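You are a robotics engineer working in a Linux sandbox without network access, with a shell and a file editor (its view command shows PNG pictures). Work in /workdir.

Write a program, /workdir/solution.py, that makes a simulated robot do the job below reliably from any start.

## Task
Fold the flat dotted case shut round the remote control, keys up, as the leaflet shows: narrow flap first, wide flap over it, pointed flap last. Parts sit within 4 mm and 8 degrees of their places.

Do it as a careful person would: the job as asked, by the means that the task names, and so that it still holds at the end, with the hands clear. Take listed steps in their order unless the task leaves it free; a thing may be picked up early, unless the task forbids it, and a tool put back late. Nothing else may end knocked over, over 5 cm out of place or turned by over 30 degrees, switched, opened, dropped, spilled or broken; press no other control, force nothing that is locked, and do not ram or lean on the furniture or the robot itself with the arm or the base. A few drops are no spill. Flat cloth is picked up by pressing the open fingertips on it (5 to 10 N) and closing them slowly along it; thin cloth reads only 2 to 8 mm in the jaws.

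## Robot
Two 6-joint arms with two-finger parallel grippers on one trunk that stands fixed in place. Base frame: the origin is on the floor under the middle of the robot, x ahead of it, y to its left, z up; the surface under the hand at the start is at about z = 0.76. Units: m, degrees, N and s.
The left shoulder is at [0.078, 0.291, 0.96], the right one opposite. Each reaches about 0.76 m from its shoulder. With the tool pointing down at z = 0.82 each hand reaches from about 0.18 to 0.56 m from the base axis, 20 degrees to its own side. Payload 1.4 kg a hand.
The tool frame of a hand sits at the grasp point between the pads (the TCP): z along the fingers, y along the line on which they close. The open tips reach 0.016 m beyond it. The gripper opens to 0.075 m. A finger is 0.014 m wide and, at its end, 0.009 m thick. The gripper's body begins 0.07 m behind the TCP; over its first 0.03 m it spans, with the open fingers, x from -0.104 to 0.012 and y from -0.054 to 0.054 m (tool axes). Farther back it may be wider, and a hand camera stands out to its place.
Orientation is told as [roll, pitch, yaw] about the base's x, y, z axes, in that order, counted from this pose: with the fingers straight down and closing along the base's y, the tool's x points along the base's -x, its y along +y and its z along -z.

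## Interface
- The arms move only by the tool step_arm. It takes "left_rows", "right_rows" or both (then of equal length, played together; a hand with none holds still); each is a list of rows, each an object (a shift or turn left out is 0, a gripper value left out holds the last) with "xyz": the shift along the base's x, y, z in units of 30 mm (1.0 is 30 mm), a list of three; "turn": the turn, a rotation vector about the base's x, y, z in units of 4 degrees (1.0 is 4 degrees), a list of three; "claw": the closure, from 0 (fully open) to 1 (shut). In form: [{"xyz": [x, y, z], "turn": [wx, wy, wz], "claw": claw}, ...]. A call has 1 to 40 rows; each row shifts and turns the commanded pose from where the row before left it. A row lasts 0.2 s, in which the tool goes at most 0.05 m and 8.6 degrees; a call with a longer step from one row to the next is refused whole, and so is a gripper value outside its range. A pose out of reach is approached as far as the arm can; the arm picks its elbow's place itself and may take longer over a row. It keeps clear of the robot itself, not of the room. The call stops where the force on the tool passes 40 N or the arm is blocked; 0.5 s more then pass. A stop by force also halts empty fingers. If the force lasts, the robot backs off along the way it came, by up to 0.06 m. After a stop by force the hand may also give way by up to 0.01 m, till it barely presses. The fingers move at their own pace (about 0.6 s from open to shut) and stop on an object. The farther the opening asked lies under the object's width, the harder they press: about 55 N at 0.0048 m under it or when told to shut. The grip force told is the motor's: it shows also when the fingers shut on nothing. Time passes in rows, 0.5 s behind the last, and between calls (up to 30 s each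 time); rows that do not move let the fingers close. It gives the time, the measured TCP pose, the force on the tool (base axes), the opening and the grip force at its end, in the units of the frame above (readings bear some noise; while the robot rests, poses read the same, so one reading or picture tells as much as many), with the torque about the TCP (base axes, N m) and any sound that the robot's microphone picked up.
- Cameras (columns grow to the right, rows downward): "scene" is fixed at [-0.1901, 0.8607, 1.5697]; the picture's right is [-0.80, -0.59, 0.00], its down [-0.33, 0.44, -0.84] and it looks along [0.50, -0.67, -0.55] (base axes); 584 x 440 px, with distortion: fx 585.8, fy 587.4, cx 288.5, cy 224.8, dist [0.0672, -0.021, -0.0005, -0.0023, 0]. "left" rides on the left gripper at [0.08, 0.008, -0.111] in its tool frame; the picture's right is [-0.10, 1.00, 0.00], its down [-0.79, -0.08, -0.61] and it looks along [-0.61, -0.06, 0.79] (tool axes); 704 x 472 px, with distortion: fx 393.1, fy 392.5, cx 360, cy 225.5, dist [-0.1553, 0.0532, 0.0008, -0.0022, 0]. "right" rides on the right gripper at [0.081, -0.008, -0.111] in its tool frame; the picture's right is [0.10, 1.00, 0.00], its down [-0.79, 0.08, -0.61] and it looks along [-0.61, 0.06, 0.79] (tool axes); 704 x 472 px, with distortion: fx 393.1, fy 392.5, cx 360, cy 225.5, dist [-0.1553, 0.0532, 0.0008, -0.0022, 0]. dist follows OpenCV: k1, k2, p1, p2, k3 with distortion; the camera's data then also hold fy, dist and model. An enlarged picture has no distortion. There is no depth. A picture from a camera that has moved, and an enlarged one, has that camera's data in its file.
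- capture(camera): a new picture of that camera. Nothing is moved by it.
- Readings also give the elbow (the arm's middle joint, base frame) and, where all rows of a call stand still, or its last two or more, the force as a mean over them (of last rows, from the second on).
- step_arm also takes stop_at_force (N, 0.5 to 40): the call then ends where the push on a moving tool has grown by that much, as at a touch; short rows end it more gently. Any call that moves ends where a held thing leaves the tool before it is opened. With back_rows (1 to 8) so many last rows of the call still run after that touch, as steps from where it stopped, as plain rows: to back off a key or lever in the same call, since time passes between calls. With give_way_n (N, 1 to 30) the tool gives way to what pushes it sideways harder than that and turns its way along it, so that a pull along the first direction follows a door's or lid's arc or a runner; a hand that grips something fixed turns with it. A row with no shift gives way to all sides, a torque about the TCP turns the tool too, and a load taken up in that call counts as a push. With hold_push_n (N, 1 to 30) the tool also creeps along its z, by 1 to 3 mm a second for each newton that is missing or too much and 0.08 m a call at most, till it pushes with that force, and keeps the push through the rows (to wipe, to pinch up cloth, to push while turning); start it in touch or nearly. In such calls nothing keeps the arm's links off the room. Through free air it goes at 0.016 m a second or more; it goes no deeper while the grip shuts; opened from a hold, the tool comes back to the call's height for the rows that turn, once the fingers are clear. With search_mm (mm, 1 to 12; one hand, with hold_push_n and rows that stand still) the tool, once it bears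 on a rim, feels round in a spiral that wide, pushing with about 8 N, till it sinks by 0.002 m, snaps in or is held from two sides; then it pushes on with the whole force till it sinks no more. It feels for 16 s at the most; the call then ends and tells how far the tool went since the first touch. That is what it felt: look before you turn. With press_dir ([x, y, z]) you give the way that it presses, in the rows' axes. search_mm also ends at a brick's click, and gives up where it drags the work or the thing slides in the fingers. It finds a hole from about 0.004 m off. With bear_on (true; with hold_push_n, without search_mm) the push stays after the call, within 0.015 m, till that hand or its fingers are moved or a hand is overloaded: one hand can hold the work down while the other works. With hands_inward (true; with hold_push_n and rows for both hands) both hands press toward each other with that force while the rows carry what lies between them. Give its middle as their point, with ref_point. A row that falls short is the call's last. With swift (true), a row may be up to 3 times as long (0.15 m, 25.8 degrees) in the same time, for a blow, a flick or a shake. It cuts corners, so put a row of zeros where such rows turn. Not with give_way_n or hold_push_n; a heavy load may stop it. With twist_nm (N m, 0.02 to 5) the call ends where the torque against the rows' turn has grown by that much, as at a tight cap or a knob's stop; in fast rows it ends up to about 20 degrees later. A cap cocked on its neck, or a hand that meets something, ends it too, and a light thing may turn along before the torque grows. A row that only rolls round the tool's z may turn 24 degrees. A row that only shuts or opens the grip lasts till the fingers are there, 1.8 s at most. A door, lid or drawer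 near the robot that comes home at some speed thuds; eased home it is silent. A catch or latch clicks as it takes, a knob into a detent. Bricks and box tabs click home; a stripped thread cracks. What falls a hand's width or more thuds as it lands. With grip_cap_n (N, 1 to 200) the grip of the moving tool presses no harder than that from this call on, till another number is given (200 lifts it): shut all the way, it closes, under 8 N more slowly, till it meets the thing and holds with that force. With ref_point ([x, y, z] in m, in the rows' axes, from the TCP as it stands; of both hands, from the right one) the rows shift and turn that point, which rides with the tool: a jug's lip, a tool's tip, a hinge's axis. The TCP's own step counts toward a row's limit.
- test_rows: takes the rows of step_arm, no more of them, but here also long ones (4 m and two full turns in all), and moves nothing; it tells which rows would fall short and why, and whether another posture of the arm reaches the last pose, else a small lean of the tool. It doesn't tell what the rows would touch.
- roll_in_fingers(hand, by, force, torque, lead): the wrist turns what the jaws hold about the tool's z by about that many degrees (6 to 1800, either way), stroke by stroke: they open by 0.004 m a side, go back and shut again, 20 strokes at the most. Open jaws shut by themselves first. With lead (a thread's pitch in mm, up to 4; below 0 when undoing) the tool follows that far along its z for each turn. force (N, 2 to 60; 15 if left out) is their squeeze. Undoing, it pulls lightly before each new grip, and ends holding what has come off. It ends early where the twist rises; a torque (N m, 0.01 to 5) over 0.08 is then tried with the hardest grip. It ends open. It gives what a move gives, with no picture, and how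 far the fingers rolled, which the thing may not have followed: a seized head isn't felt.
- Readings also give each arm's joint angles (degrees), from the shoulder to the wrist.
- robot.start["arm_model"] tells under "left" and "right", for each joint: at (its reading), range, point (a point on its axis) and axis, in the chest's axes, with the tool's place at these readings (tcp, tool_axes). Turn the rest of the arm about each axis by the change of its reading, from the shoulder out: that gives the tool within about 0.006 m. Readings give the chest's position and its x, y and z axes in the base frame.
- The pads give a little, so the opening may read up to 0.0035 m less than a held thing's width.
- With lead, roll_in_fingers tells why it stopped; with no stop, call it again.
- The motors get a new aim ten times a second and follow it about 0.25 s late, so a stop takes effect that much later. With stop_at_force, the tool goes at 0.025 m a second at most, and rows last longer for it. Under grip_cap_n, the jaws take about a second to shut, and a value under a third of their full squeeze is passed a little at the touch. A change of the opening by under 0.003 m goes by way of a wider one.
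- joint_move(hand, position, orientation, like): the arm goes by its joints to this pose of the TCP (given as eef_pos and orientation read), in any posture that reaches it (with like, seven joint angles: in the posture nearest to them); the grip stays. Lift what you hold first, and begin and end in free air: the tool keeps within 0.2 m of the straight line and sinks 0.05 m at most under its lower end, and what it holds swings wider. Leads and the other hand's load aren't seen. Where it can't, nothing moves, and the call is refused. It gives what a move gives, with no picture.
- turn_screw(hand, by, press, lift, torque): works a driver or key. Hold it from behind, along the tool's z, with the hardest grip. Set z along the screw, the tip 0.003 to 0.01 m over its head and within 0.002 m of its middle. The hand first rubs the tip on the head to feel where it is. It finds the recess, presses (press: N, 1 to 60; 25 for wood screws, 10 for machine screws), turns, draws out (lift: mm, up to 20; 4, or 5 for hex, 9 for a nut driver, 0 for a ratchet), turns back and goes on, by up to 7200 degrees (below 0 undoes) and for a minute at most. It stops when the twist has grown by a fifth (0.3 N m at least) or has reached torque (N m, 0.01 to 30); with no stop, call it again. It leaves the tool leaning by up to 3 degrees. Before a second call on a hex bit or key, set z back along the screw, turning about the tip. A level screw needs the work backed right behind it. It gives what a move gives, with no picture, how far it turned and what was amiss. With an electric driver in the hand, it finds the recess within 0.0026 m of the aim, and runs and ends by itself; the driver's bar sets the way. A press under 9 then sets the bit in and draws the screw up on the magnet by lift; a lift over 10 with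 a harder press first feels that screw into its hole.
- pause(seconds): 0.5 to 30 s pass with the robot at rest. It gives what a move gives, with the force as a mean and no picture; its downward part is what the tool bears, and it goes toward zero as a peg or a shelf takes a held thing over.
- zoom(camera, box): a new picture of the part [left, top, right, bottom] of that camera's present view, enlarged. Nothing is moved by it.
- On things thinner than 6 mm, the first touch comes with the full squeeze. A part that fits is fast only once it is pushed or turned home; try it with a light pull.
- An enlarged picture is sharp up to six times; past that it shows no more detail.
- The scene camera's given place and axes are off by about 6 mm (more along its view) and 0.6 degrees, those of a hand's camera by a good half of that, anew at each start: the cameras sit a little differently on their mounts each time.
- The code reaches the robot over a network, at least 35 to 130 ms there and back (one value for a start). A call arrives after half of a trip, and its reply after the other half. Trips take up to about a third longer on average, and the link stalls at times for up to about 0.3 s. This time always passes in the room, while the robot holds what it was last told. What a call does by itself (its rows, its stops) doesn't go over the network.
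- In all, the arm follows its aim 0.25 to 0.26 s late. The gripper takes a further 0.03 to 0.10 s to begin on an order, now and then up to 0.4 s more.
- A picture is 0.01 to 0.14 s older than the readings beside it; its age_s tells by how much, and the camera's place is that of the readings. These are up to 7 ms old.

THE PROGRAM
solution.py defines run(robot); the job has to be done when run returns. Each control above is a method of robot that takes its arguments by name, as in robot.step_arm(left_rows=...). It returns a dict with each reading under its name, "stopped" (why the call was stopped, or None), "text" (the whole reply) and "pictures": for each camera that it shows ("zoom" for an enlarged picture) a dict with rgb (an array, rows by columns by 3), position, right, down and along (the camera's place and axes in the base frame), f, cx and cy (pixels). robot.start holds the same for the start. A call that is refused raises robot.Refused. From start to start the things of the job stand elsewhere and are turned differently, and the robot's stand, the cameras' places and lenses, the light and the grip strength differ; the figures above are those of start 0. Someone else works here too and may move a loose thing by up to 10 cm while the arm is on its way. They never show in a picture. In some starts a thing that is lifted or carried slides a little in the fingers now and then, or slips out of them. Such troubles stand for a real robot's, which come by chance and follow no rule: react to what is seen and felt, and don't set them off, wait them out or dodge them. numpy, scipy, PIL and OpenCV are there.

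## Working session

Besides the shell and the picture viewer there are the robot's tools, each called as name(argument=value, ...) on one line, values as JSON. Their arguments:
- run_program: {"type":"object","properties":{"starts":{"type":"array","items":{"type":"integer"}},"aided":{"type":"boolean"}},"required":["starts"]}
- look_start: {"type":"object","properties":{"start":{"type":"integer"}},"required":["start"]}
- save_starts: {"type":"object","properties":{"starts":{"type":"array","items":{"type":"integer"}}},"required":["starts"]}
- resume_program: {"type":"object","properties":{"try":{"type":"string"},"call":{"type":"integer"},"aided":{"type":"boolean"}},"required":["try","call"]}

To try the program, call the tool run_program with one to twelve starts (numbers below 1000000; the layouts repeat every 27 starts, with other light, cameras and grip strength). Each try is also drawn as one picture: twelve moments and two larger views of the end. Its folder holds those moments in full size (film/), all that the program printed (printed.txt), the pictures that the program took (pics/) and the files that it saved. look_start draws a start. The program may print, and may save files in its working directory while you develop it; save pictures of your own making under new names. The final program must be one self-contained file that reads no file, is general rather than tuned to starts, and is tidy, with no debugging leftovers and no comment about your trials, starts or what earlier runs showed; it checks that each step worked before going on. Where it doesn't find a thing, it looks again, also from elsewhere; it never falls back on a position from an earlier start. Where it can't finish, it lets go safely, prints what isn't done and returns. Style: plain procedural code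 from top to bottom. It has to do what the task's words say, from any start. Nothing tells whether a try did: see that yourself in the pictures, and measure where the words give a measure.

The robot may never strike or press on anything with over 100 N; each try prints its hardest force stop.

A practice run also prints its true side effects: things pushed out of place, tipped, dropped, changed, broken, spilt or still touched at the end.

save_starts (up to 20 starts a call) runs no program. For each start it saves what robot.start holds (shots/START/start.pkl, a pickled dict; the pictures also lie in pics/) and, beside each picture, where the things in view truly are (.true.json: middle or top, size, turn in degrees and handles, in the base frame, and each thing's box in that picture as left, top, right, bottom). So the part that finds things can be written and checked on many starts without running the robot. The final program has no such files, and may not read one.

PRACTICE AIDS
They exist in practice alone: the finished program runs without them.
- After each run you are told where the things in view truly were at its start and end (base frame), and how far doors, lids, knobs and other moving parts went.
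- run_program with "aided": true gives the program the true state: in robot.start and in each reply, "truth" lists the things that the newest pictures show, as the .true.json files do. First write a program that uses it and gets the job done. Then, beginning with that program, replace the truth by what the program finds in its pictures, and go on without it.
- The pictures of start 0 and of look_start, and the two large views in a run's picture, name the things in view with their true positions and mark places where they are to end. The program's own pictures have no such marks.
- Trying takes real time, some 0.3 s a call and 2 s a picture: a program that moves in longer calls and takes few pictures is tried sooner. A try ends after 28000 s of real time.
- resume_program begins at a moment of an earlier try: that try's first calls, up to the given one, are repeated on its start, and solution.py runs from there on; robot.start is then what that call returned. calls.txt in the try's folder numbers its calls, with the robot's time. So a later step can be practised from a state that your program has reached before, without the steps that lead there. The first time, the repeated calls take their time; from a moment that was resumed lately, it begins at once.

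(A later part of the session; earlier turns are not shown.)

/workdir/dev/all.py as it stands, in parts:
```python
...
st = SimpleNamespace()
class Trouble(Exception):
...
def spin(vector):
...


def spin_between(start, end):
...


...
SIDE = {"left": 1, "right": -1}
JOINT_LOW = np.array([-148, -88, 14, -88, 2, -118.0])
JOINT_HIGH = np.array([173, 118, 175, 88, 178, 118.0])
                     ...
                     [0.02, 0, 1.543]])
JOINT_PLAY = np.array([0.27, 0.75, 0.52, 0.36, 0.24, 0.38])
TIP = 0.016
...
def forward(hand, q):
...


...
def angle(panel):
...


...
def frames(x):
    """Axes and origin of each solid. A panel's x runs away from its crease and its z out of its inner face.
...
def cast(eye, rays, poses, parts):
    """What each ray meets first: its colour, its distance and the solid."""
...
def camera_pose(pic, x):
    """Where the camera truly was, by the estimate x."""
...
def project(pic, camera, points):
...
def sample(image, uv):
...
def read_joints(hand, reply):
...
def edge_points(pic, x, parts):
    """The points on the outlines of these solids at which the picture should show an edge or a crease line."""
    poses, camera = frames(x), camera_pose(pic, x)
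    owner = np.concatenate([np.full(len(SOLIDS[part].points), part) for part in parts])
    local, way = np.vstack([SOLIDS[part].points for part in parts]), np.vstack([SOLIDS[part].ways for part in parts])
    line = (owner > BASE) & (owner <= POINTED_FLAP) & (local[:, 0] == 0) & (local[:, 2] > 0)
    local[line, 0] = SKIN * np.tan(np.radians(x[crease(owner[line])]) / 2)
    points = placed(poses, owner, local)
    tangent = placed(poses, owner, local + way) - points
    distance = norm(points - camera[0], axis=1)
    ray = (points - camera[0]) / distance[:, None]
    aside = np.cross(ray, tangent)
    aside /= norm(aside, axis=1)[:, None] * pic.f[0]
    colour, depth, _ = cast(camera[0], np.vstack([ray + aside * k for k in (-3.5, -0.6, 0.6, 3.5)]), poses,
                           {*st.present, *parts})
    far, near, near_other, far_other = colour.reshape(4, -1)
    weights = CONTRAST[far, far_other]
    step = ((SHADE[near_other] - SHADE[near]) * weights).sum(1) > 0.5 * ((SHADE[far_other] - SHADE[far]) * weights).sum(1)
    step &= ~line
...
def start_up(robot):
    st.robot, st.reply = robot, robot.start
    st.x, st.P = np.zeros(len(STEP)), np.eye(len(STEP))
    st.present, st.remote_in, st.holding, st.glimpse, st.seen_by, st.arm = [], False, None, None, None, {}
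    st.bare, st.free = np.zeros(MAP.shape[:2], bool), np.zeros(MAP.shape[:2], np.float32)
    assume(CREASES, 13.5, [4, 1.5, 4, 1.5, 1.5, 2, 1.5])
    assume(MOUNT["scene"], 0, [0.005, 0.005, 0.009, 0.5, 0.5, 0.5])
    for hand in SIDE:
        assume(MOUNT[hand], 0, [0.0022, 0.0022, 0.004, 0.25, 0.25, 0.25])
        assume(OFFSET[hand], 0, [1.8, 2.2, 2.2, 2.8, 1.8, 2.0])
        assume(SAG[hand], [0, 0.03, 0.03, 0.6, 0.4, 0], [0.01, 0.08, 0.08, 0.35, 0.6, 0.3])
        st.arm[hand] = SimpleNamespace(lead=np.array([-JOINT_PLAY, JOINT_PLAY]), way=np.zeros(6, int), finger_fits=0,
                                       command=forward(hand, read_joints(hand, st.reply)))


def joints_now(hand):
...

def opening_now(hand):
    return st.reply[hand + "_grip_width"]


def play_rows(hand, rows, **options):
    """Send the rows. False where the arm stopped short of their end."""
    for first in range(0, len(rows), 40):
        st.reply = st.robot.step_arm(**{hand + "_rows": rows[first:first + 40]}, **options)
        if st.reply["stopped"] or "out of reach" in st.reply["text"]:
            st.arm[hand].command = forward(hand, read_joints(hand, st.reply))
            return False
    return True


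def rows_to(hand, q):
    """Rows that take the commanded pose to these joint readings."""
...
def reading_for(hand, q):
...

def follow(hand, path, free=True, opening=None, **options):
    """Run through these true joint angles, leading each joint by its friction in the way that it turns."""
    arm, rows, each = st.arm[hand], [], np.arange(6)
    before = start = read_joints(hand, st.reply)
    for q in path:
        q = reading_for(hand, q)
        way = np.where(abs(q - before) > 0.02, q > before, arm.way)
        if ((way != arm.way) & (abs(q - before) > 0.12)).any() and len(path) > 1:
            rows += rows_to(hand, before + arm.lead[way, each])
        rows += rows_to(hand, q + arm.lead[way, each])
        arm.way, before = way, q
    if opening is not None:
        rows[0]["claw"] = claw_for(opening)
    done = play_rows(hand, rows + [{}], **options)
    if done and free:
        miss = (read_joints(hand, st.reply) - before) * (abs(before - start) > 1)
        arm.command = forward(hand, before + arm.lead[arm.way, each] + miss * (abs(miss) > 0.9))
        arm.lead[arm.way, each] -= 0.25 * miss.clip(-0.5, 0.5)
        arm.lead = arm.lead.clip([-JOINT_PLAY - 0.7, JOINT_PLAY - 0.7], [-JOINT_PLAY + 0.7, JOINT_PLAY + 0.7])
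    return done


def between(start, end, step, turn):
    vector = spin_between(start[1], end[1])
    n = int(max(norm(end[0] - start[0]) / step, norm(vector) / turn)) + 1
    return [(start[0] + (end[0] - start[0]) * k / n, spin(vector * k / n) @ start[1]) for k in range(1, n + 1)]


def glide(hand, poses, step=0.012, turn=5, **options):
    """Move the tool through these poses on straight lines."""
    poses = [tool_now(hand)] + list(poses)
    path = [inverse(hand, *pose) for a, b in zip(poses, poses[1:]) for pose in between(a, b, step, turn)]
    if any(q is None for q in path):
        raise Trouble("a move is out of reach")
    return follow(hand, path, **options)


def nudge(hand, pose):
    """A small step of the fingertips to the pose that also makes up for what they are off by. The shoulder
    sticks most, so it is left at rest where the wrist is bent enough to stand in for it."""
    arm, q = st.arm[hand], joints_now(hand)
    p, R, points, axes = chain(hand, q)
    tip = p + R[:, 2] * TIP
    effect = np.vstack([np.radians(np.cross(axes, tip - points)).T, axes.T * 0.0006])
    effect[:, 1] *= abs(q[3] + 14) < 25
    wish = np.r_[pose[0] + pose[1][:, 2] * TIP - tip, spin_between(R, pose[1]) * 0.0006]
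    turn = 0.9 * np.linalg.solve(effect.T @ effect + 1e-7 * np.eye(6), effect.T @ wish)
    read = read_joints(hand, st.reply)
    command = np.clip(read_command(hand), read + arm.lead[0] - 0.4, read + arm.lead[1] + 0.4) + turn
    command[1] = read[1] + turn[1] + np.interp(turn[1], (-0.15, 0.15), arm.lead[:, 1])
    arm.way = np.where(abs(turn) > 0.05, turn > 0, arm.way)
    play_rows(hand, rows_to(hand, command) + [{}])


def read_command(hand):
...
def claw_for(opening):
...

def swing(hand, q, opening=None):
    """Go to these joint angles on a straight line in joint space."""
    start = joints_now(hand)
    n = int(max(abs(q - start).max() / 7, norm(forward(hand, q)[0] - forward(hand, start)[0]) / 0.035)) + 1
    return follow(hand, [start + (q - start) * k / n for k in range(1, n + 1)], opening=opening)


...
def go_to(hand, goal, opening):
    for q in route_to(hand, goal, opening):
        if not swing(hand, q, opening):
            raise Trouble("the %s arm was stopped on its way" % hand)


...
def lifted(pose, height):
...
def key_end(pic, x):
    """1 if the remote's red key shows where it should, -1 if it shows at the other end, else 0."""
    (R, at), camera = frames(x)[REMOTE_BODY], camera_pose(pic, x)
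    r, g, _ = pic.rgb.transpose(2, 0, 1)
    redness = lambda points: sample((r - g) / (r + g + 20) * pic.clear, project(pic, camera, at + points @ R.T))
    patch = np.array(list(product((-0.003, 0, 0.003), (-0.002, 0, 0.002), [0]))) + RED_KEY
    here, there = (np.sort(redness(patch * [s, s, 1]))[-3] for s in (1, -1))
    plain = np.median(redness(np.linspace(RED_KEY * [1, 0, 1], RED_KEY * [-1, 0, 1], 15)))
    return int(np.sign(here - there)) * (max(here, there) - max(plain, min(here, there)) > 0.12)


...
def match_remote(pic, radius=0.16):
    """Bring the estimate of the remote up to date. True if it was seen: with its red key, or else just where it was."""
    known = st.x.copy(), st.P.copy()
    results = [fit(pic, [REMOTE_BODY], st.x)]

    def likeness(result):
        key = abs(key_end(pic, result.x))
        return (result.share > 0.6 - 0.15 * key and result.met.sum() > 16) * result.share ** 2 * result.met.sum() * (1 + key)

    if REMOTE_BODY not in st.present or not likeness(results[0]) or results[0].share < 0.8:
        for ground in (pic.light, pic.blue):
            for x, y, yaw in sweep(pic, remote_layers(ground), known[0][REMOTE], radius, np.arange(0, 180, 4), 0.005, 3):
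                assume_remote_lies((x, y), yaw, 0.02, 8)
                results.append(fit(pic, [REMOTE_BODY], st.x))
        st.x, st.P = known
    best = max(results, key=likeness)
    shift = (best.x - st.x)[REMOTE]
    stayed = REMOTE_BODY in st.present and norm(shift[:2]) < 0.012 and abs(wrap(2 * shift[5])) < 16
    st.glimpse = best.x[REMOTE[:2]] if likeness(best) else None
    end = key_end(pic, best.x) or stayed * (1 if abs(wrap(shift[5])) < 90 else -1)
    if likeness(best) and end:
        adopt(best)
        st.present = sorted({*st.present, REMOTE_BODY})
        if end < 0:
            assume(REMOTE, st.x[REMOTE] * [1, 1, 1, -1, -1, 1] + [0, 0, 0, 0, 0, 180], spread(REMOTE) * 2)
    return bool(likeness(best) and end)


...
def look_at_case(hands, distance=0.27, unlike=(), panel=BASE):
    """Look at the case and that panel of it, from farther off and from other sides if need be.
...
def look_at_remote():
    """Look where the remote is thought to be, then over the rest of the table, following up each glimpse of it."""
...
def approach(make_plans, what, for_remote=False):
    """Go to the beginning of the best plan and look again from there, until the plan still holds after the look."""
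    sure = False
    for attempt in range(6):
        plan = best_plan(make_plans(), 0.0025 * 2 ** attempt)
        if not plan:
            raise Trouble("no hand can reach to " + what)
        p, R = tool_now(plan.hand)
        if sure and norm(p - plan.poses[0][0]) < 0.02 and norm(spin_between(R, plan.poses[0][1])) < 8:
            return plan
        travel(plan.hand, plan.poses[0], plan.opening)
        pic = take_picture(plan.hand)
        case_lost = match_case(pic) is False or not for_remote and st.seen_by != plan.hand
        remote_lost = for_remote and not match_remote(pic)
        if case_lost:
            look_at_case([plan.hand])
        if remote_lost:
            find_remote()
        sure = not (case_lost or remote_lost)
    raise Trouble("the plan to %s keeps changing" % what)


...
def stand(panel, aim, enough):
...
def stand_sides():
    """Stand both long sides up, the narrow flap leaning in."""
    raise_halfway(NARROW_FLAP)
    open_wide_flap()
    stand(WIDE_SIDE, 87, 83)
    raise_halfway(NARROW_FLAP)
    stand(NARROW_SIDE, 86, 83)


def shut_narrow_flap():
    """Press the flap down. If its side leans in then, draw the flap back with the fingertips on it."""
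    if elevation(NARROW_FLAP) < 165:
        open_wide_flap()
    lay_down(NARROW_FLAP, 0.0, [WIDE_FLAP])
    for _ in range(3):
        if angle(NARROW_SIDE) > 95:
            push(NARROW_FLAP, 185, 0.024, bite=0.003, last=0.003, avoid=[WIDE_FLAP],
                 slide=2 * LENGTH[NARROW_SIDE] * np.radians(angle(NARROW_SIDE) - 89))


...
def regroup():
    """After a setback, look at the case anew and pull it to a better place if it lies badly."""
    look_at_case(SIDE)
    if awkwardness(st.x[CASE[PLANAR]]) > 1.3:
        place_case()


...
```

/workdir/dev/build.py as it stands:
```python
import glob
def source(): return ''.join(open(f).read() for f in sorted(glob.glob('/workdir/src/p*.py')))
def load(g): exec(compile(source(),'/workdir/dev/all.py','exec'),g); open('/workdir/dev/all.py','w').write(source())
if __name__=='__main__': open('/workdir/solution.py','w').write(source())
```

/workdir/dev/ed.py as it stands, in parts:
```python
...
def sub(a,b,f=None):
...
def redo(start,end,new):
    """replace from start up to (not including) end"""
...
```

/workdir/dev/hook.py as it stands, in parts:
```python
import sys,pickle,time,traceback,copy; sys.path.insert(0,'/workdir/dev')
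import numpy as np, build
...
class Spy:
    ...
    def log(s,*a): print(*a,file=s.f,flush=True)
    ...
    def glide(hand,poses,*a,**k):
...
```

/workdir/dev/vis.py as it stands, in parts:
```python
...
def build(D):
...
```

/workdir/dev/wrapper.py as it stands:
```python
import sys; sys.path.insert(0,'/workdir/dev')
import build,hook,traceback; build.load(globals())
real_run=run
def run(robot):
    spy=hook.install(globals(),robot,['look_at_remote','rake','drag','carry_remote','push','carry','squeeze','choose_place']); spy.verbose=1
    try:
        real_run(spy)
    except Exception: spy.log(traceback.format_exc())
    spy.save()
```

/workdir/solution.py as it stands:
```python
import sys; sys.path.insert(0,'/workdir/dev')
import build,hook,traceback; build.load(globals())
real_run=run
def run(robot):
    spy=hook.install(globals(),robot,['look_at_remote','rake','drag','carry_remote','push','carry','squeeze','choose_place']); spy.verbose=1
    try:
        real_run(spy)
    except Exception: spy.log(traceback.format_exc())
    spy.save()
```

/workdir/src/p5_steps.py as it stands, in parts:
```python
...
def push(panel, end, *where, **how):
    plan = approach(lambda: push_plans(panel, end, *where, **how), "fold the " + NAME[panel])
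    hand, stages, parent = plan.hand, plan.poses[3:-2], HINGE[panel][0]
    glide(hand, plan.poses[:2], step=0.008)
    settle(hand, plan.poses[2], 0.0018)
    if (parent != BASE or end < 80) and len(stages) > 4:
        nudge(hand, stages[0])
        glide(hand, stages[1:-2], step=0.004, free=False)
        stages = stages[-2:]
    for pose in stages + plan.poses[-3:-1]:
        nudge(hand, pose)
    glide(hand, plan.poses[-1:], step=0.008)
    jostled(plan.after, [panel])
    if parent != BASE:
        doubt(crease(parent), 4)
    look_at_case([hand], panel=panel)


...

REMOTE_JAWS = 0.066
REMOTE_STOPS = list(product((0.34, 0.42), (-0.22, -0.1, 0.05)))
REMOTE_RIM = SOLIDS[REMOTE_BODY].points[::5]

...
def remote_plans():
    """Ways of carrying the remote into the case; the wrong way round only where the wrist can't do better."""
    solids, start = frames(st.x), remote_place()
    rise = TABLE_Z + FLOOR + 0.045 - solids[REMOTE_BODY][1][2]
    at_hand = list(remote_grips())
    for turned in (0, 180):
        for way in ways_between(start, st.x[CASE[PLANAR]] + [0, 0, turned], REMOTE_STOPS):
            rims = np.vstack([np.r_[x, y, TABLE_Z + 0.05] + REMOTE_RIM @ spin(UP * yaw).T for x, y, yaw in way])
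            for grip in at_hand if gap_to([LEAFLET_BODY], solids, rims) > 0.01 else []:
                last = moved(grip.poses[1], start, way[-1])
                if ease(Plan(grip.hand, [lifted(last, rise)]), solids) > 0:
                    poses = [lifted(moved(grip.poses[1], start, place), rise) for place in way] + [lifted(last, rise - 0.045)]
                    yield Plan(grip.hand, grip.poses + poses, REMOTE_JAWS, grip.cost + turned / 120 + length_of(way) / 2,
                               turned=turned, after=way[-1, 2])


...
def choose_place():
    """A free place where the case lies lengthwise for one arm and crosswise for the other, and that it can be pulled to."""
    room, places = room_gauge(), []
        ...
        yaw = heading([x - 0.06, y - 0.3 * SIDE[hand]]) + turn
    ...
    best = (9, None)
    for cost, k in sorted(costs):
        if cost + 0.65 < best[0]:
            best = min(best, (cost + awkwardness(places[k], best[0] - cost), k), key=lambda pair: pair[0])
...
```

```bash
cd /workdir; dev/C 037_start25 'push wide side' 'push short end' | cut -c1-150 | grep -v "^  #.* [lr] 2 T" | head -90; dev/S 037 | cut -c1-700
```

```text
/workdir/runs/037_start25
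#169 t882 > push wide side 87.0 0.005
  #170 r 13 T 45 65 62 26 0 10 13 c 426,-22,52 r 2,0,4,0 F [ 1.  1. -1.] w 74.9
#172 case l True 0.84 n124 mis 0.04 f2 E 43 67 62 26 9 10 14 c 417,-20,52 r 2.0,0.7,3.2,0.6
   plan fold the wide side: left ease 1.00 cost 0.00 q [ 49.  33. 109.  24.  93. -79.]
     ~ [-0.204  -3.5832  4.2057] 2.1
     ~ [-0.3404 -0.8837  0.5664] 2.2
     ~ [-0.4676  2.2183 -0.197 ] 2.8
     ~ [ 1.1859  3.5838 -1.4388] 3.0
     ~ [ 1.0768  4.6306 -2.167 ] 3.4
     ~ [1.0214 1.5001 0.393 ] 4.3
     ~ [-0.1197 -0.373   0.9079] 5.3
     ~ [-0.0901 -0.4424  0.784 ] 5.4
     ~ [ 0.2026 -3.2336  1.4467] 3.9
#187 case l True 0.93 n144 mis 0.03 f3 E 44 65 91 28 9 10 13 c 417,-20,52 r 1.7,0.6,3.2,0.5
#187 t933 > push narrow side 86.0 0.005
#190 case r True 0.92 n82 mis 0.05 f2 E 44 65 91 28 9 10 14 c 417,-18,53 r 1.7,0.8,3.3,0.4
   plan fold the narrow side: right ease 1.00 cost 0.26 q [19. 55. 73. 47. 69. 59.]
     ~ [ 0.3045 -0.7935  1.989 ] 0.4
     ~ [-0.338  -0.1356 -1.4824] 0.3
     ~ [-1.4768 -1.3923 -1.3339] 0.8
     ~ [-0.9994 -1.5553 -2.5422] 1.1
     ~ [-0.5888 -1.5791 -2.5717] 1.4
     ~ [ 0.7609 -0.0321  2.1301] 2.1
     ~ [ 0.407  -1.0482 -0.036 ] 2.2
     ~ [0.9695 0.2017 1.576 ] 2.8
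     ~ [ 1.3941 -1.5299  1.128 ] 2.8
     ~ [-0.6934  0.6457 -1.7636] 3.1
     ~ [-1.4412  6.229  -1.3206] 2.8
#205 case r True 0.92 n106 mis 0.03 f3 E 87 66 89 32 8 10 14 c 415,-16,53 r 1.7,0.8,3.2,0.4
#205 t985 > carry wide flap 88.0
#207 case r True 0.95 n61 mis 0.04 f2 E 88 65 89 32 8 9 14 c 416,-17,53 r 1.7,0.8,3.2,0.4
   plan lead the wide flap: right ease 1.00 cost 0.40 q [ 25.  44.  75.  51.  53. -18.]
     ~ [-0.0124 -0.7164  1.2682] 0.8
     ~ [ 0.8468 -0.2212  1.4491] 1.0
     ~ [ 0.5745 -0.8232 -0.3327] 1.1
  #212 r 5 T 89 65 91 29 0 10 13 c 426,-21,52 r 1,-0,4,0 F [ 0.  1. -0.] w 2.9
  #213 r 11 T 89 65 87 6 0 10 13 c 428,-21,764,52,t3 r 2,-1,6,1,t3 F [ 1.  1. -1.] w 2.9
     miss(case axes) [ 2.2522 -2.6224  1.9309]
#217 case r True 0.82 n110 mis 0.08 f8 E 87 68 89 4 8 10 13 c 420,-17,53 r 1.7,0.8,3.2,0.4
#217 t1032 > push narrow flap 176.51740905169544 0.012
#220 case l True 0.90 n111 mis 0.02 f2 E 86 69 88 4 5 10 11 c 420,-17,53 r 1.7,0.8,3.2,0.4
   plan fold the narrow flap: left ease 1.00 cost 0.17 q [41. 56. 55. 59. 91.  4.]
     ~ [ 0.9493  0.5665 -0.8785] 0.4
     ~ [ 0.4582 -0.0173 -0.1182] 0.8
  #224 l 6 T 94 82 87 6 0 10 13 c 428,-22,52 r 2,0,4,1 F [-0. -1.  0.] w 0.0
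     miss(case axes) [-1.5072  0.2283 -0.8632]
     ~ [-1.6372 -0.875   2.62  ] 0.6
     ~ [-0.3121 -2.2548  3.1873] 1.2
     ~ [-0.1791 -1.1984 -0.1216] 1.2
     ~ [ 0.0341  3.2164 -5.1517] 0.3
#233 case l True 0.78 n111 mis 0.05 f4 E 94 89 88 3 3 10 12 c 419,-18,53 r 1.7,0.8,3.2,0.4
#233 t1086 > push wide flap 178.17306410604616 0.012
#235 case l True 1.00 n42 mis 0.02 f1 E 94 89 88 3 3 10 12 c 419,-18,53 r 1.7,0.8,3.2,0.4
   plan fold the wide flap: left ease 1.00 cost 0.17 q [ 48.  32.  93.  44.  92. -79.]
     ~ [ 0.088  -1.485   4.4609] 2.1
     ~ [0.5741 0.941  0.249 ] 1.9
     ~ [0.1938 2.2685 0.3094] 3.1
  #240 l 19 T 96 88 96 65 0 9 13 c 428,-22,52 r 2,0,4,1 F [-1. -0.  0.] w 0.0
     miss(case axes) [-1.9417 -0.7234  1.6767]
     ~ [-0.293  -4.8222  5.3631] 1.1
     ~ [ 0.106  -2.7517  2.2292] 1.4
     ~ [ 0.093  -2.6555  2.2624] 1.6
     ~ [ 1.6144  6.4802 -6.1246] 0.7
#247 case l True 0.95 n75 mis 0.03 f3 E 94 89 94 86 3 10 12 c 420,-16,53 r 1.7,0.8,3.2,0.4
#247 t1123 > squeeze
#249 case l True 0.79 n37 mis 0.02 f1 E 94 89 94 86 3 10 12 c 420,-17,53 r 1.7,0.8,3.2,0.4
   plan squeeze the sides: left ease 1.00 cost 0.00 q [ 46.  56.  61.  63.  90. -81.]
     ~ [1.7485 0.5321 0.9946] 0.4
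     ~ [ 1.1675 -1.3988  1.6684] 0.8
     ~ [-0.6616 -0.6631 -1.0604] 0.8
     ~ [-0.2048 -0.558  -1.1176] 0.7
     ~ [ 0.0012 -1.3854  3.8106] 0.9
     ~ [-0.3131 -3.2692  2.958 ] 1.6
  #257 l 6 T 97 86 94 86 0 9 12 c 428,-22,52 r 2,0,4,1 F [-1.  1.  0.] w 74.9
     miss(case axes) [-0.3247 -8.172   6.7151]
#264 case l True 0.95 n79 mis 0.03 f2 E 94 89 92 88 3 10 12 c 425,-19,54 r 1.7,0.8,3.2,0.4
#264 t1165 > push short end 60 0.005
037_start20 #328 1224s choos drag CR:1,-1,4,0 CR:1,1,4,0 pNF:7/68 cNF:48/60 pWF:-0/72 cWF:63/25 pWS:92/28 pNS:84/61 pNS:86/61 cWF:85/10 pNF:87/94 pWF:98/83 sq:89/94/92/88 pSE:26 pSE:56 pSE:90 pPF:7/67 cPF:59/41 pHE:91/41 pPF:91/90
   END T 89 94 92 89 90 91 90 c 400,61,762,131,t0 r 1,-1,4,0,t0 | E 90 93 93 88 90 91 88 c 395,58,130 r 0.9,0.5,3.2,-0.0
037_start22 #304 1179s choos drag drag [#59 ! stopped in row 15 (right hand): the held thing left the tool; the commanded pose is now the measured one] CR:30,-300,1,4 CR:-2,0,4,0 pNF:5/65 cNF:55/52 pWF:1/72 cWF:71/18 pWS:93/21 pNS:84/52 pNF:88/96 pWF:96/84 sq:89/94/92/88 pSE:25 pSE:64 pSE:91 pPF:8/63 cPF:51/58 pHE:90/58 pPF:91/89
   END T 89 94 92 89 91 91 89 c 407,60,762,33,t0 r -3,1,4,0,t0 | E 88 95 88 89 89 90 90 c 393,61,33 r -2.3,-0.7,3.1,0.0
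037_start23 #325 1243s ?r choos drag CR:-1,-1,4,0 pNF:12/65 cNF:42/67 pWF:1/69 cWF:62/27 pWS:93/36 pNS:87/67 cWF:80/17 pNF:87/92 pWF:82/91 pWF:83/94 sq:91/92/88/92 pSE:14 pSE:58 pSE:91 pPF:4/70 cPF:68/41 pHE:91/41 pPF:91/89
   END T 91 92 89 91 91 91 89 c 447,6,762,-131,t0 r -1,-1,4,-1,t0 | E 91 91 85 95 88 91 89 c 445,13,230 r -0.8,-0.5,3.2,-0.3
037_start24 #37 411s [PRINT Setback: no hand can reach to draw the remote nearer] rake choos drag [PRINT Setback: no hand can reach to draw the remote nearer] rake [PRINT Setback: no hand can reach to draw the remote nearer] [PRINT Not done: bring remote in reach, place case, lay remote, stand sides, shut narrow flap, shut wide flap, ] rake
   END T 12 14 8 14 10 12 14 c 373,-58,762,50,t0 r -165,-209,1,-72,t0 | E 12 14 8 13 13 13 13 c 374,-58,51 r 111.0,-168.0,0.2,167.1
037_start25 #354 1400s choos drag drag CR:3,-0,4,0 CR:6,1,4,0 CR:2,0,4,1 pNF:0/65 cNF:45/65 pWF:0/67 cWF:60/28 cWF:62/26 pWS:90/30 pNS:89/65 cWF:87/6 pNF:96/88 pWF:94/86 sq:99/84/92/89 pSE:15 pSE:64 pSE:91 pPF:0/67 cPF:54/56 pHE:89/56 pPF:90/91
   END T 100 84 92 89 91 90 91 c 441,-23,762,52,t0 r 2,1,4,0,t0 | E 94 89 93 88 90 88 90 c 431,-18,54 r 1.7,0.8,3.2,0.4
037_start26 #396 2703s ?r rake ?r ?r ?r ?r [PRINT Setback: the plan to draw the remote nearer keeps changing] choos drag ?r rake ?r ?r ?r ?r ?r [PRINT Setback: the plan to draw the remote nearer keeps changing] rake choos ?c ?r ?c CR:230,87,1,-46 ?c ?r ?c ?r CR:-3,-9,18,-4,t10 ?r CR:-3,-9,18,-4,t10 CR:-3,0,18,2,t10 CR:-8,3,17,3,t9 CR:2,2,19,2,t10 CR:-2,3,18,3,t10 CR:-2,-2,18,0,t10 pNF:0/67 cNF:59/50 ?c ?c pWF:0/51 ?c ?c ?c ?c ?c ?c ?c ?c ?c [PRINT Setback: the plan to fold the wide flap keeps changing] pWF:0/51 pWF:0/70 ?c ?c ?c ?c ?c ?c [PRINT Setback: the plan to lead the wide flap keeps changing] cWF:0/70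 ?c ?c ?c ?c ?c ?c [PRINT Setback: the plan to lead the wide flap keeps changing] [PR
   END T 59 50 0 70 13 94 105 c 357,156,762,-62,t0 r -4,-1,18,-1,t9 | E 59 50 1 69 12 91 38 c 359,167,300 r -1.9,0.1,3.2,0.6
```

```bash
cd /workdir; cp -r src dev/src_backup_037; cat > /tmp/e.py <<'EOF'
import sys; sys.path.insert(0,'/workdir/dev')
from ed import *
sub("JOINT_PLAY = np.array([0.27, 0.75, 0.52, 0.36, 0.24, 0.38])","JOINT_PLAY = np.array([0.22, 0.75, 0.42, 0.3, 0.25, 0.3])")
sub("[-148, -88, 14, -88, 2, -118.0]","[-148, -88, 22, -88, 2, -118.0]")
sub('''        st.arm[hand] = SimpleNamespace(lead=np.array([-JOINT_PLAY, JOINT_PLAY]), way=np.zeros(6, int), finger_fits=0,
                                       command=forward(hand, read_joints(hand, st.reply)))
''','''        st.arm[hand] = SimpleNamespace(way=np.zeros(6), finger_fits=0, command=tool_read(hand))
''')
sub('''def opening_now(hand):''','''def tool_read(hand):
    return forward(hand, read_joints(hand, st.reply))


def opening_now(hand):''')
sub('''            st.arm[hand].command = forward(hand, read_joints(hand, st.reply))
            return False''','''            st.arm[hand].command = tool_read(hand)
            return False''')
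sub('''            st.arm[hand].command = forward(hand, read_joints(hand, st.reply))
    st.holding''','''            st.arm[hand].command = tool_read(hand)
    st.holding''')
redo("def follow(","def between(",'''def follow(hand, path, opening=None):
    """Run through these true joint angles, leading each joint by its friction in the way that it turns."""
    arm, rows, before = st.arm[hand], [], read_joints(hand, st.reply)
    for q in path:
        q = reading_for(hand, q)
        way = np.where(abs(q - before) > 0.02, np.sign(q - before), arm.way)
        if ((way != arm.way) & (abs(q - before) > 0.12)).any() and len(path) > 1:
            rows += rows_to(hand, before + way * JOINT_PLAY)
        rows += rows_to(hand, q + way * JOINT_PLAY)
        arm.way, before = way, q
    if opening is not None:
        rows[0]["claw"] = claw_for(opening)
    return play_rows(hand, rows + [{}])


''')
sub("def glide(hand, poses, step=0.012, turn=5, **options):","def glide(hand, poses, step=0.012, turn=5):")
sub("    return follow(hand, path, **options)","    return follow(hand, path)")
sub('''    command = np.clip(read_command(hand), read + arm.lead[0] - 0.4, read + arm.lead[1] + 0.4) + turn
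    command[1] = read[1] + turn[1] + np.interp(turn[1], (-0.15, 0.15), arm.lead[:, 1])
    arm.way = np.where(abs(turn) > 0.05, turn > 0, arm.way)''','''    command = np.clip(read_command(hand), read - JOINT_PLAY - 0.45, read + JOINT_PLAY + 0.45) + turn
    command[1] = read[1] + turn[1] + JOINT_PLAY[1] * np.clip(turn[1] / 0.15, -1, 1)
    arm.way = np.where(abs(turn) > 0.05, np.sign(turn), arm.way)''')
redo("def swing(",None,'''def swing(hand, q, opening):
    """Go to these joint angles on a straight line in joint space, and learn from where the tool ends up."""
    arm, start = st.arm[hand], joints_now(hand)
    n = int(max(abs(q - start).max() / 7, norm(forward(hand, q)[0] - forward(hand, start)[0]) / 0.035)) + 1
    if not follow(hand, [start + (q - start) * k / n for k in range(1, n + 1)], opening):
        raise Trouble("the %s arm was stopped on its way" % hand)
    meant, got = forward(hand, reading_for(hand, q)), tool_read(hand)
    shift, turn = got[0] - meant[0], spin_between(meant[1], got[1])
    gain = 1 if norm(shift) > 0.02 or norm(turn) > 4 else 0.1
    arm.command = arm.command[0] + gain * shift, spin(gain * turn) @ arm.command[1]


''')
sub('''        if not swing(hand, q, opening):
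            raise Trouble("the %s arm was stopped on its way" % hand)
''','''        swing(hand, q, opening)
''')
import re
f='/workdir/src/p5_steps.py'; s=open(f).read(); s=s.replace(", free=False",""); open(f,'w').write(s)
# B
redo("    (R, at), camera = frames(x)[REMOTE_BODY], camera_pose(pic, x)","    patch = ",'''    poses, camera = frames(x), camera_pose(pic, x)
    r, g, _ = pic.rgb.transpose(2, 0, 1)

    def redness(local):
        points = poses[REMOTE_BODY][1] + local @ poses[REMOTE_BODY][0].T
        unhidden = cast(camera[0], points - camera[0], poses, set(st.present) - {REMOTE_BODY})[1] > 1
        return sample((r - g) / (r + g + 20) * pic.clear, project(pic, camera, points)) * unhidden

''')
sub("result.met.sum() > 16)","result.met.sum() > 10)")
sub("    end = key_end(pic, best.x) or stayed","    end = key_end(pic, best.x) * (best.met.sum() > 26) or stayed")
# F
sub("norm(p - plan.poses[0][0]) < 0.02 and norm(spin_between(R, plan.poses[0][1])) < 8","norm(p - plan.poses[0][0]) < 0.012 + 0.002 * attempt and norm(spin_between(R, plan.poses[0][1])) < 5 + attempt")
# D
sub("REMOTE_JAWS = 0.066\n","REMOTE_JAWS = 0.066\nREMOTE_LIFT = 0.06\n")
sub("rise = TABLE_Z + FLOOR + 0.045 -","rise = TABLE_Z + FLOOR + REMOTE_LIFT -")
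sub("np.r_[x, y, TABLE_Z + 0.05]","np.r_[x, y, TABLE_Z + REMOTE_LIFT]")
sub("lifted(last, rise - 0.045)","lifted(last, rise - REMOTE_LIFT)")
# C
sub('''    for cost, k in sorted(costs):
        if cost + 0.65 < best[0]:''','''    for rank, (cost, k) in enumerate(sorted(costs)):
        if cost + 0.65 + max(0, rank - 30) / 30 < best[0]:''')
sub('''    look_at_case(SIDE)
    if awk''','''    look_at_case(SIDE)
    if not st.remote_in:
        look_at_remote()
    if awk''')
# E
sub("stand(WIDE_SIDE, 87, 83)","stand(WIDE_SIDE, 85.5, 83)")
sub("stand(NARROW_SIDE, 86, 83)","stand(NARROW_SIDE, 85.5, 83)")
sub("if angle(NARROW_SIDE) > 95:","if angle(NARROW_SIDE) > 92:")
sub("angle(NARROW_SIDE) - 89))","angle(NARROW_SIDE) - 88))")
EOF
python3 /tmp/e.py; cat dev/hook.py; grep -n "free" src/*.py | grep -v st.free
```

```text
import sys,pickle,time,traceback,copy; sys.path.insert(0,'/workdir/dev')
import numpy as np, build
np.set_printoptions(precision=1,suppress=True,linewidth=200)
NAMES=['narrow side','narrow flap','wide side','wide flap','short end','head end','pointed flap']
class Spy:
    def __init__(s,r,g):
        s.r=r; s.g=g; s.start=r.start; s.Refused=r.Refused; s.n=0; s.truth={}; s.f=open('log.txt','w'); s.note(r.start); s.verbose=0; s.moves=[]; s.t0=time.time()
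    def log(s,*a): print(*a,file=s.f,flush=True)
    def note(s,r):
        for t in r.get('truth',[]) or []: s.truth[t['name']]=t
    def angles(s): return np.array([s.truth.get('remote case '+n,{}).get('now',np.nan) for n in NAMES])
    def case(s):
        import data; return data.true_x(s.truth)
    def state(s):
        if 'red dotted remote case' not in s.truth: return ''
        t=s.truth['red dotted remote case']; x=s.case(); r=s.truth.get('remote control',{})
        return 'T '+' '.join(f'{a:.0f}' for a in s.angles())+f" c {x[0]*1000:.0f},{x[1]*1000:.0f},{t['centre'][2]*1000:.0f},{x[5]:.0f},t{t['tilt']} r {x[13]*1000:.0f},{x[14]*1000:.0f},{x[15]*1000:.0f},{(x[18]+90)%180-90:.0f},t{r.get('tilt')}"
    def __getattr__(s,k):
        def call(**kw):
            r=getattr(s.r,k)(**kw); s.n+=1; s.note(r)
            ex=[l for l in r['text'].split('\n') if not l.startswith(('time_s','left_','right_','chest')) and 'joints allow' not in l and l.strip()]
            if ex and k=='step_arm' or r.get('stopped'): s.log(f'  #{s.n} !',r.get('stopped'),ex)
            if s.verbose and k=='step_arm':
                h='left' if 'left_rows' in kw else 'right'; s.log(f'  #{s.n}',h[0],len(kw[h+'_rows']),s.state(),'F',np.array(r[h+'_force']).round(),f"w {r[h+'_grip_width']*1000:.1f}")
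            if k=='step_arm':
                h='left' if 'left_rows' in kw else 'right'; st=s.g['st']
                s.moves.append(dict(n=s.n,hand=h,rows=kw[h+'_rows'],q=s.g['read_joints'](h,r),F=r[h+'_force'],text=r['text'],t=r['time_s'],belief=st.arm[h].command,lead=st.arm[h].lead.copy(),by=[f.name for f in traceback.extract_stack()[-5:-1]],kw={a:b for a,b in kw.items() if 'rows' not in a}))
            if k in('capture','zoom'):
                st=s.g['st']; pickle.dump(dict(name=kw['camera'],pic=list(r['pictures'].values())[0],reply={a:b for a,b in st.reply.items() if a not in('pictures','truth')},st={a:copy.deepcopy(b) for a,b in vars(st).items() if a not in('robot','reply','pics','pic')},truth=dict(s.truth)),open(f'p{s.n:03d}.pkl','wb'))
            return r
        return call
    def est(s):
        g=s.g; st=g['st']; x=st.x; R=g['euler'](x[3:6]); Rr,at=g['frames'](x)[8]; rel=(at-x[:3])@R*1000
        out='E '+' '.join(f'{a:.0f}' for a in x[6:13])+f' c {x[0]*1000:.0f},{x[1]*1000:.0f},{x[5]:.0f}'
        if 8 in st.present: out+=f" r {rel[0]:.1f},{rel[1]:.1f},{rel[2]:.1f},{(g['heading'](Rr[:,0])-x[5]+180)%360-180:.1f}"
        return out
    def save(s,name='state'):
        pickle.dump(dict(moves=s.moves,start={h:s.g['read_joints'](h,s.start) for h in('left','right')}),open('moves.pkl','wb'))
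        pickle.dump({a:b for a,b in vars(s.g['st']).items() if a not in('robot',)}|dict(truth=s.truth,reply={a:b for a,b in s.g['st'].reply.items() if a!='pictures'}),open(f'{name}.pkl','wb'))
def install(g,robot,names=()):
    spy=Spy(robot,g); seen={}
    def wrapf(n,f):
        def w(*a,**k):
            spy.log(f'#{spy.n} t{time.time()-spy.t0:.0f} > {n}',*[g['NAME'][b] if isinstance(b,int) and i==0 else b for i,b in enumerate(a) if isinstance(b,(str,int,float,np.ndarray))])
            return f(*a,**k)
        return w
    def wrapm(n,f):
        def w(pic,*a,**k):
            seen.clear(); seen['fits']=0; t0=time.time(); r=f(pic,*a,**k); res=seen.get('r'); ex=''
            if n=='match_case':
                c=g['colour_clues'](pic); ex="mis %.2f"%g['misfit'](pic,c,g['st'].x)[0] if c else ''
            spy.log(f'#{spy.n}',n[6:],pic.name[0],r,f'{res.share:.2f} n{res.met.sum():.0f}' if res else '',ex,f"f{seen['fits']}",spy.est(),'|',spy.state())
            return r
        return w
    ad=g['adopt']; fe=g['fit_edges']
    def adopt(r): seen['r']=r; ad(r)
    def fit_edges(*a): seen['fits']=seen.get('fits',0)+1; return fe(*a)
    g['adopt']=adopt; g['fit_edges']=fit_edges
    for n in names: g[n]=wrapf(n,g[n])
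    for n in('match_case','match_remote'): g[n]=wrapm(n,g[n])
    gl=g['glide']
    def glide(hand,poses,*a,**k):
        r=gl(hand,poses,*a,**k)
        if k.get('free') is False and spy.verbose: spy.log('     miss(case axes)',(g['tool_now'](hand)[0]-poses[-1][0])@g['euler'](g['st'].x[3:6])*1000)
        return r
    g['glide']=glide
    nd=g['nudge']
    def nudge(hand,pose):
        nd(hand,pose); p,R=g['tool_now'](hand)
        spy.log('     ~',(p+R[:,2]*0.016-pose[0]-pose[1][:,2]*0.016)@g['euler'](g['st'].x[3:6])*1000,f"{np.linalg.norm(g['spin_between'](R,pose[1])):.1f}")
    g['nudge']=nudge
    g['print']=lambda *a:(spy.log('PRINT',*a),print(*a))
    ap=g['approach']
    def approach(mk,what,*a,**k):
        p=ap(mk,what,*a,**k)
        spy.log(f'   plan {what}: {p.hand} ease {p.ease:.2f} cost {p.cost:.2f} q',g['inverse'](p.hand,*p.poses[1]).round()); return p
    g['approach']=approach
    return spy
src/p2_vision.py:349:# ---------------------------------------------------------------- the free part of the table
src/p2_vision.py:364:def note_free_table(pic):
src/p4_plan.py:126:    """Bring the hand to a pose in free air, the other hand being out of the way."""
src/p4_plan.py:215:        note_free_table(pic)
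src/p5_steps.py:282:    """A free spot near the remote that lies well within an arm's reach."""
src/p5_steps.py:287:    crowding = np.maximum(0, [0.06, 0.12, 0.06] - np.c_[gaps, free]).sum(1)
src/p5_steps.py:392:    """A free place where the case lies lengthwise for one arm and crosswise for the other, and that it can be pulled to."""
src/p5_steps.py:406:        raise Trouble("there is no free place to work at")
src/p6_main.py:16:    note_free_table(pic)
```

```bash
cd /workdir; python3 - <<'EOF'
s=open('dev/hook.py').read()
s=s.replace("lead=st.arm[h].lead.copy(),","")
s=s.replace("if k.get('free') is False and spy.verbose: spy.log('     miss(case axes)',","if spy.verbose: spy.log('     ~miss',")
open('dev/hook.py','w').write(s)
s=open('dev/C').read()
s=s.replace("l.startswith(('    ~',","l.startswith(('    ~','     ~',")
open('dev/C','w').write(s)
EOF
python3 -c "
import sys; sys.path.insert(0,'dev')
import build; g={}; build.load(g); print('ok')"; cmp solution.py dev/wrapper.py; nproc
```

```text
ok
2
```

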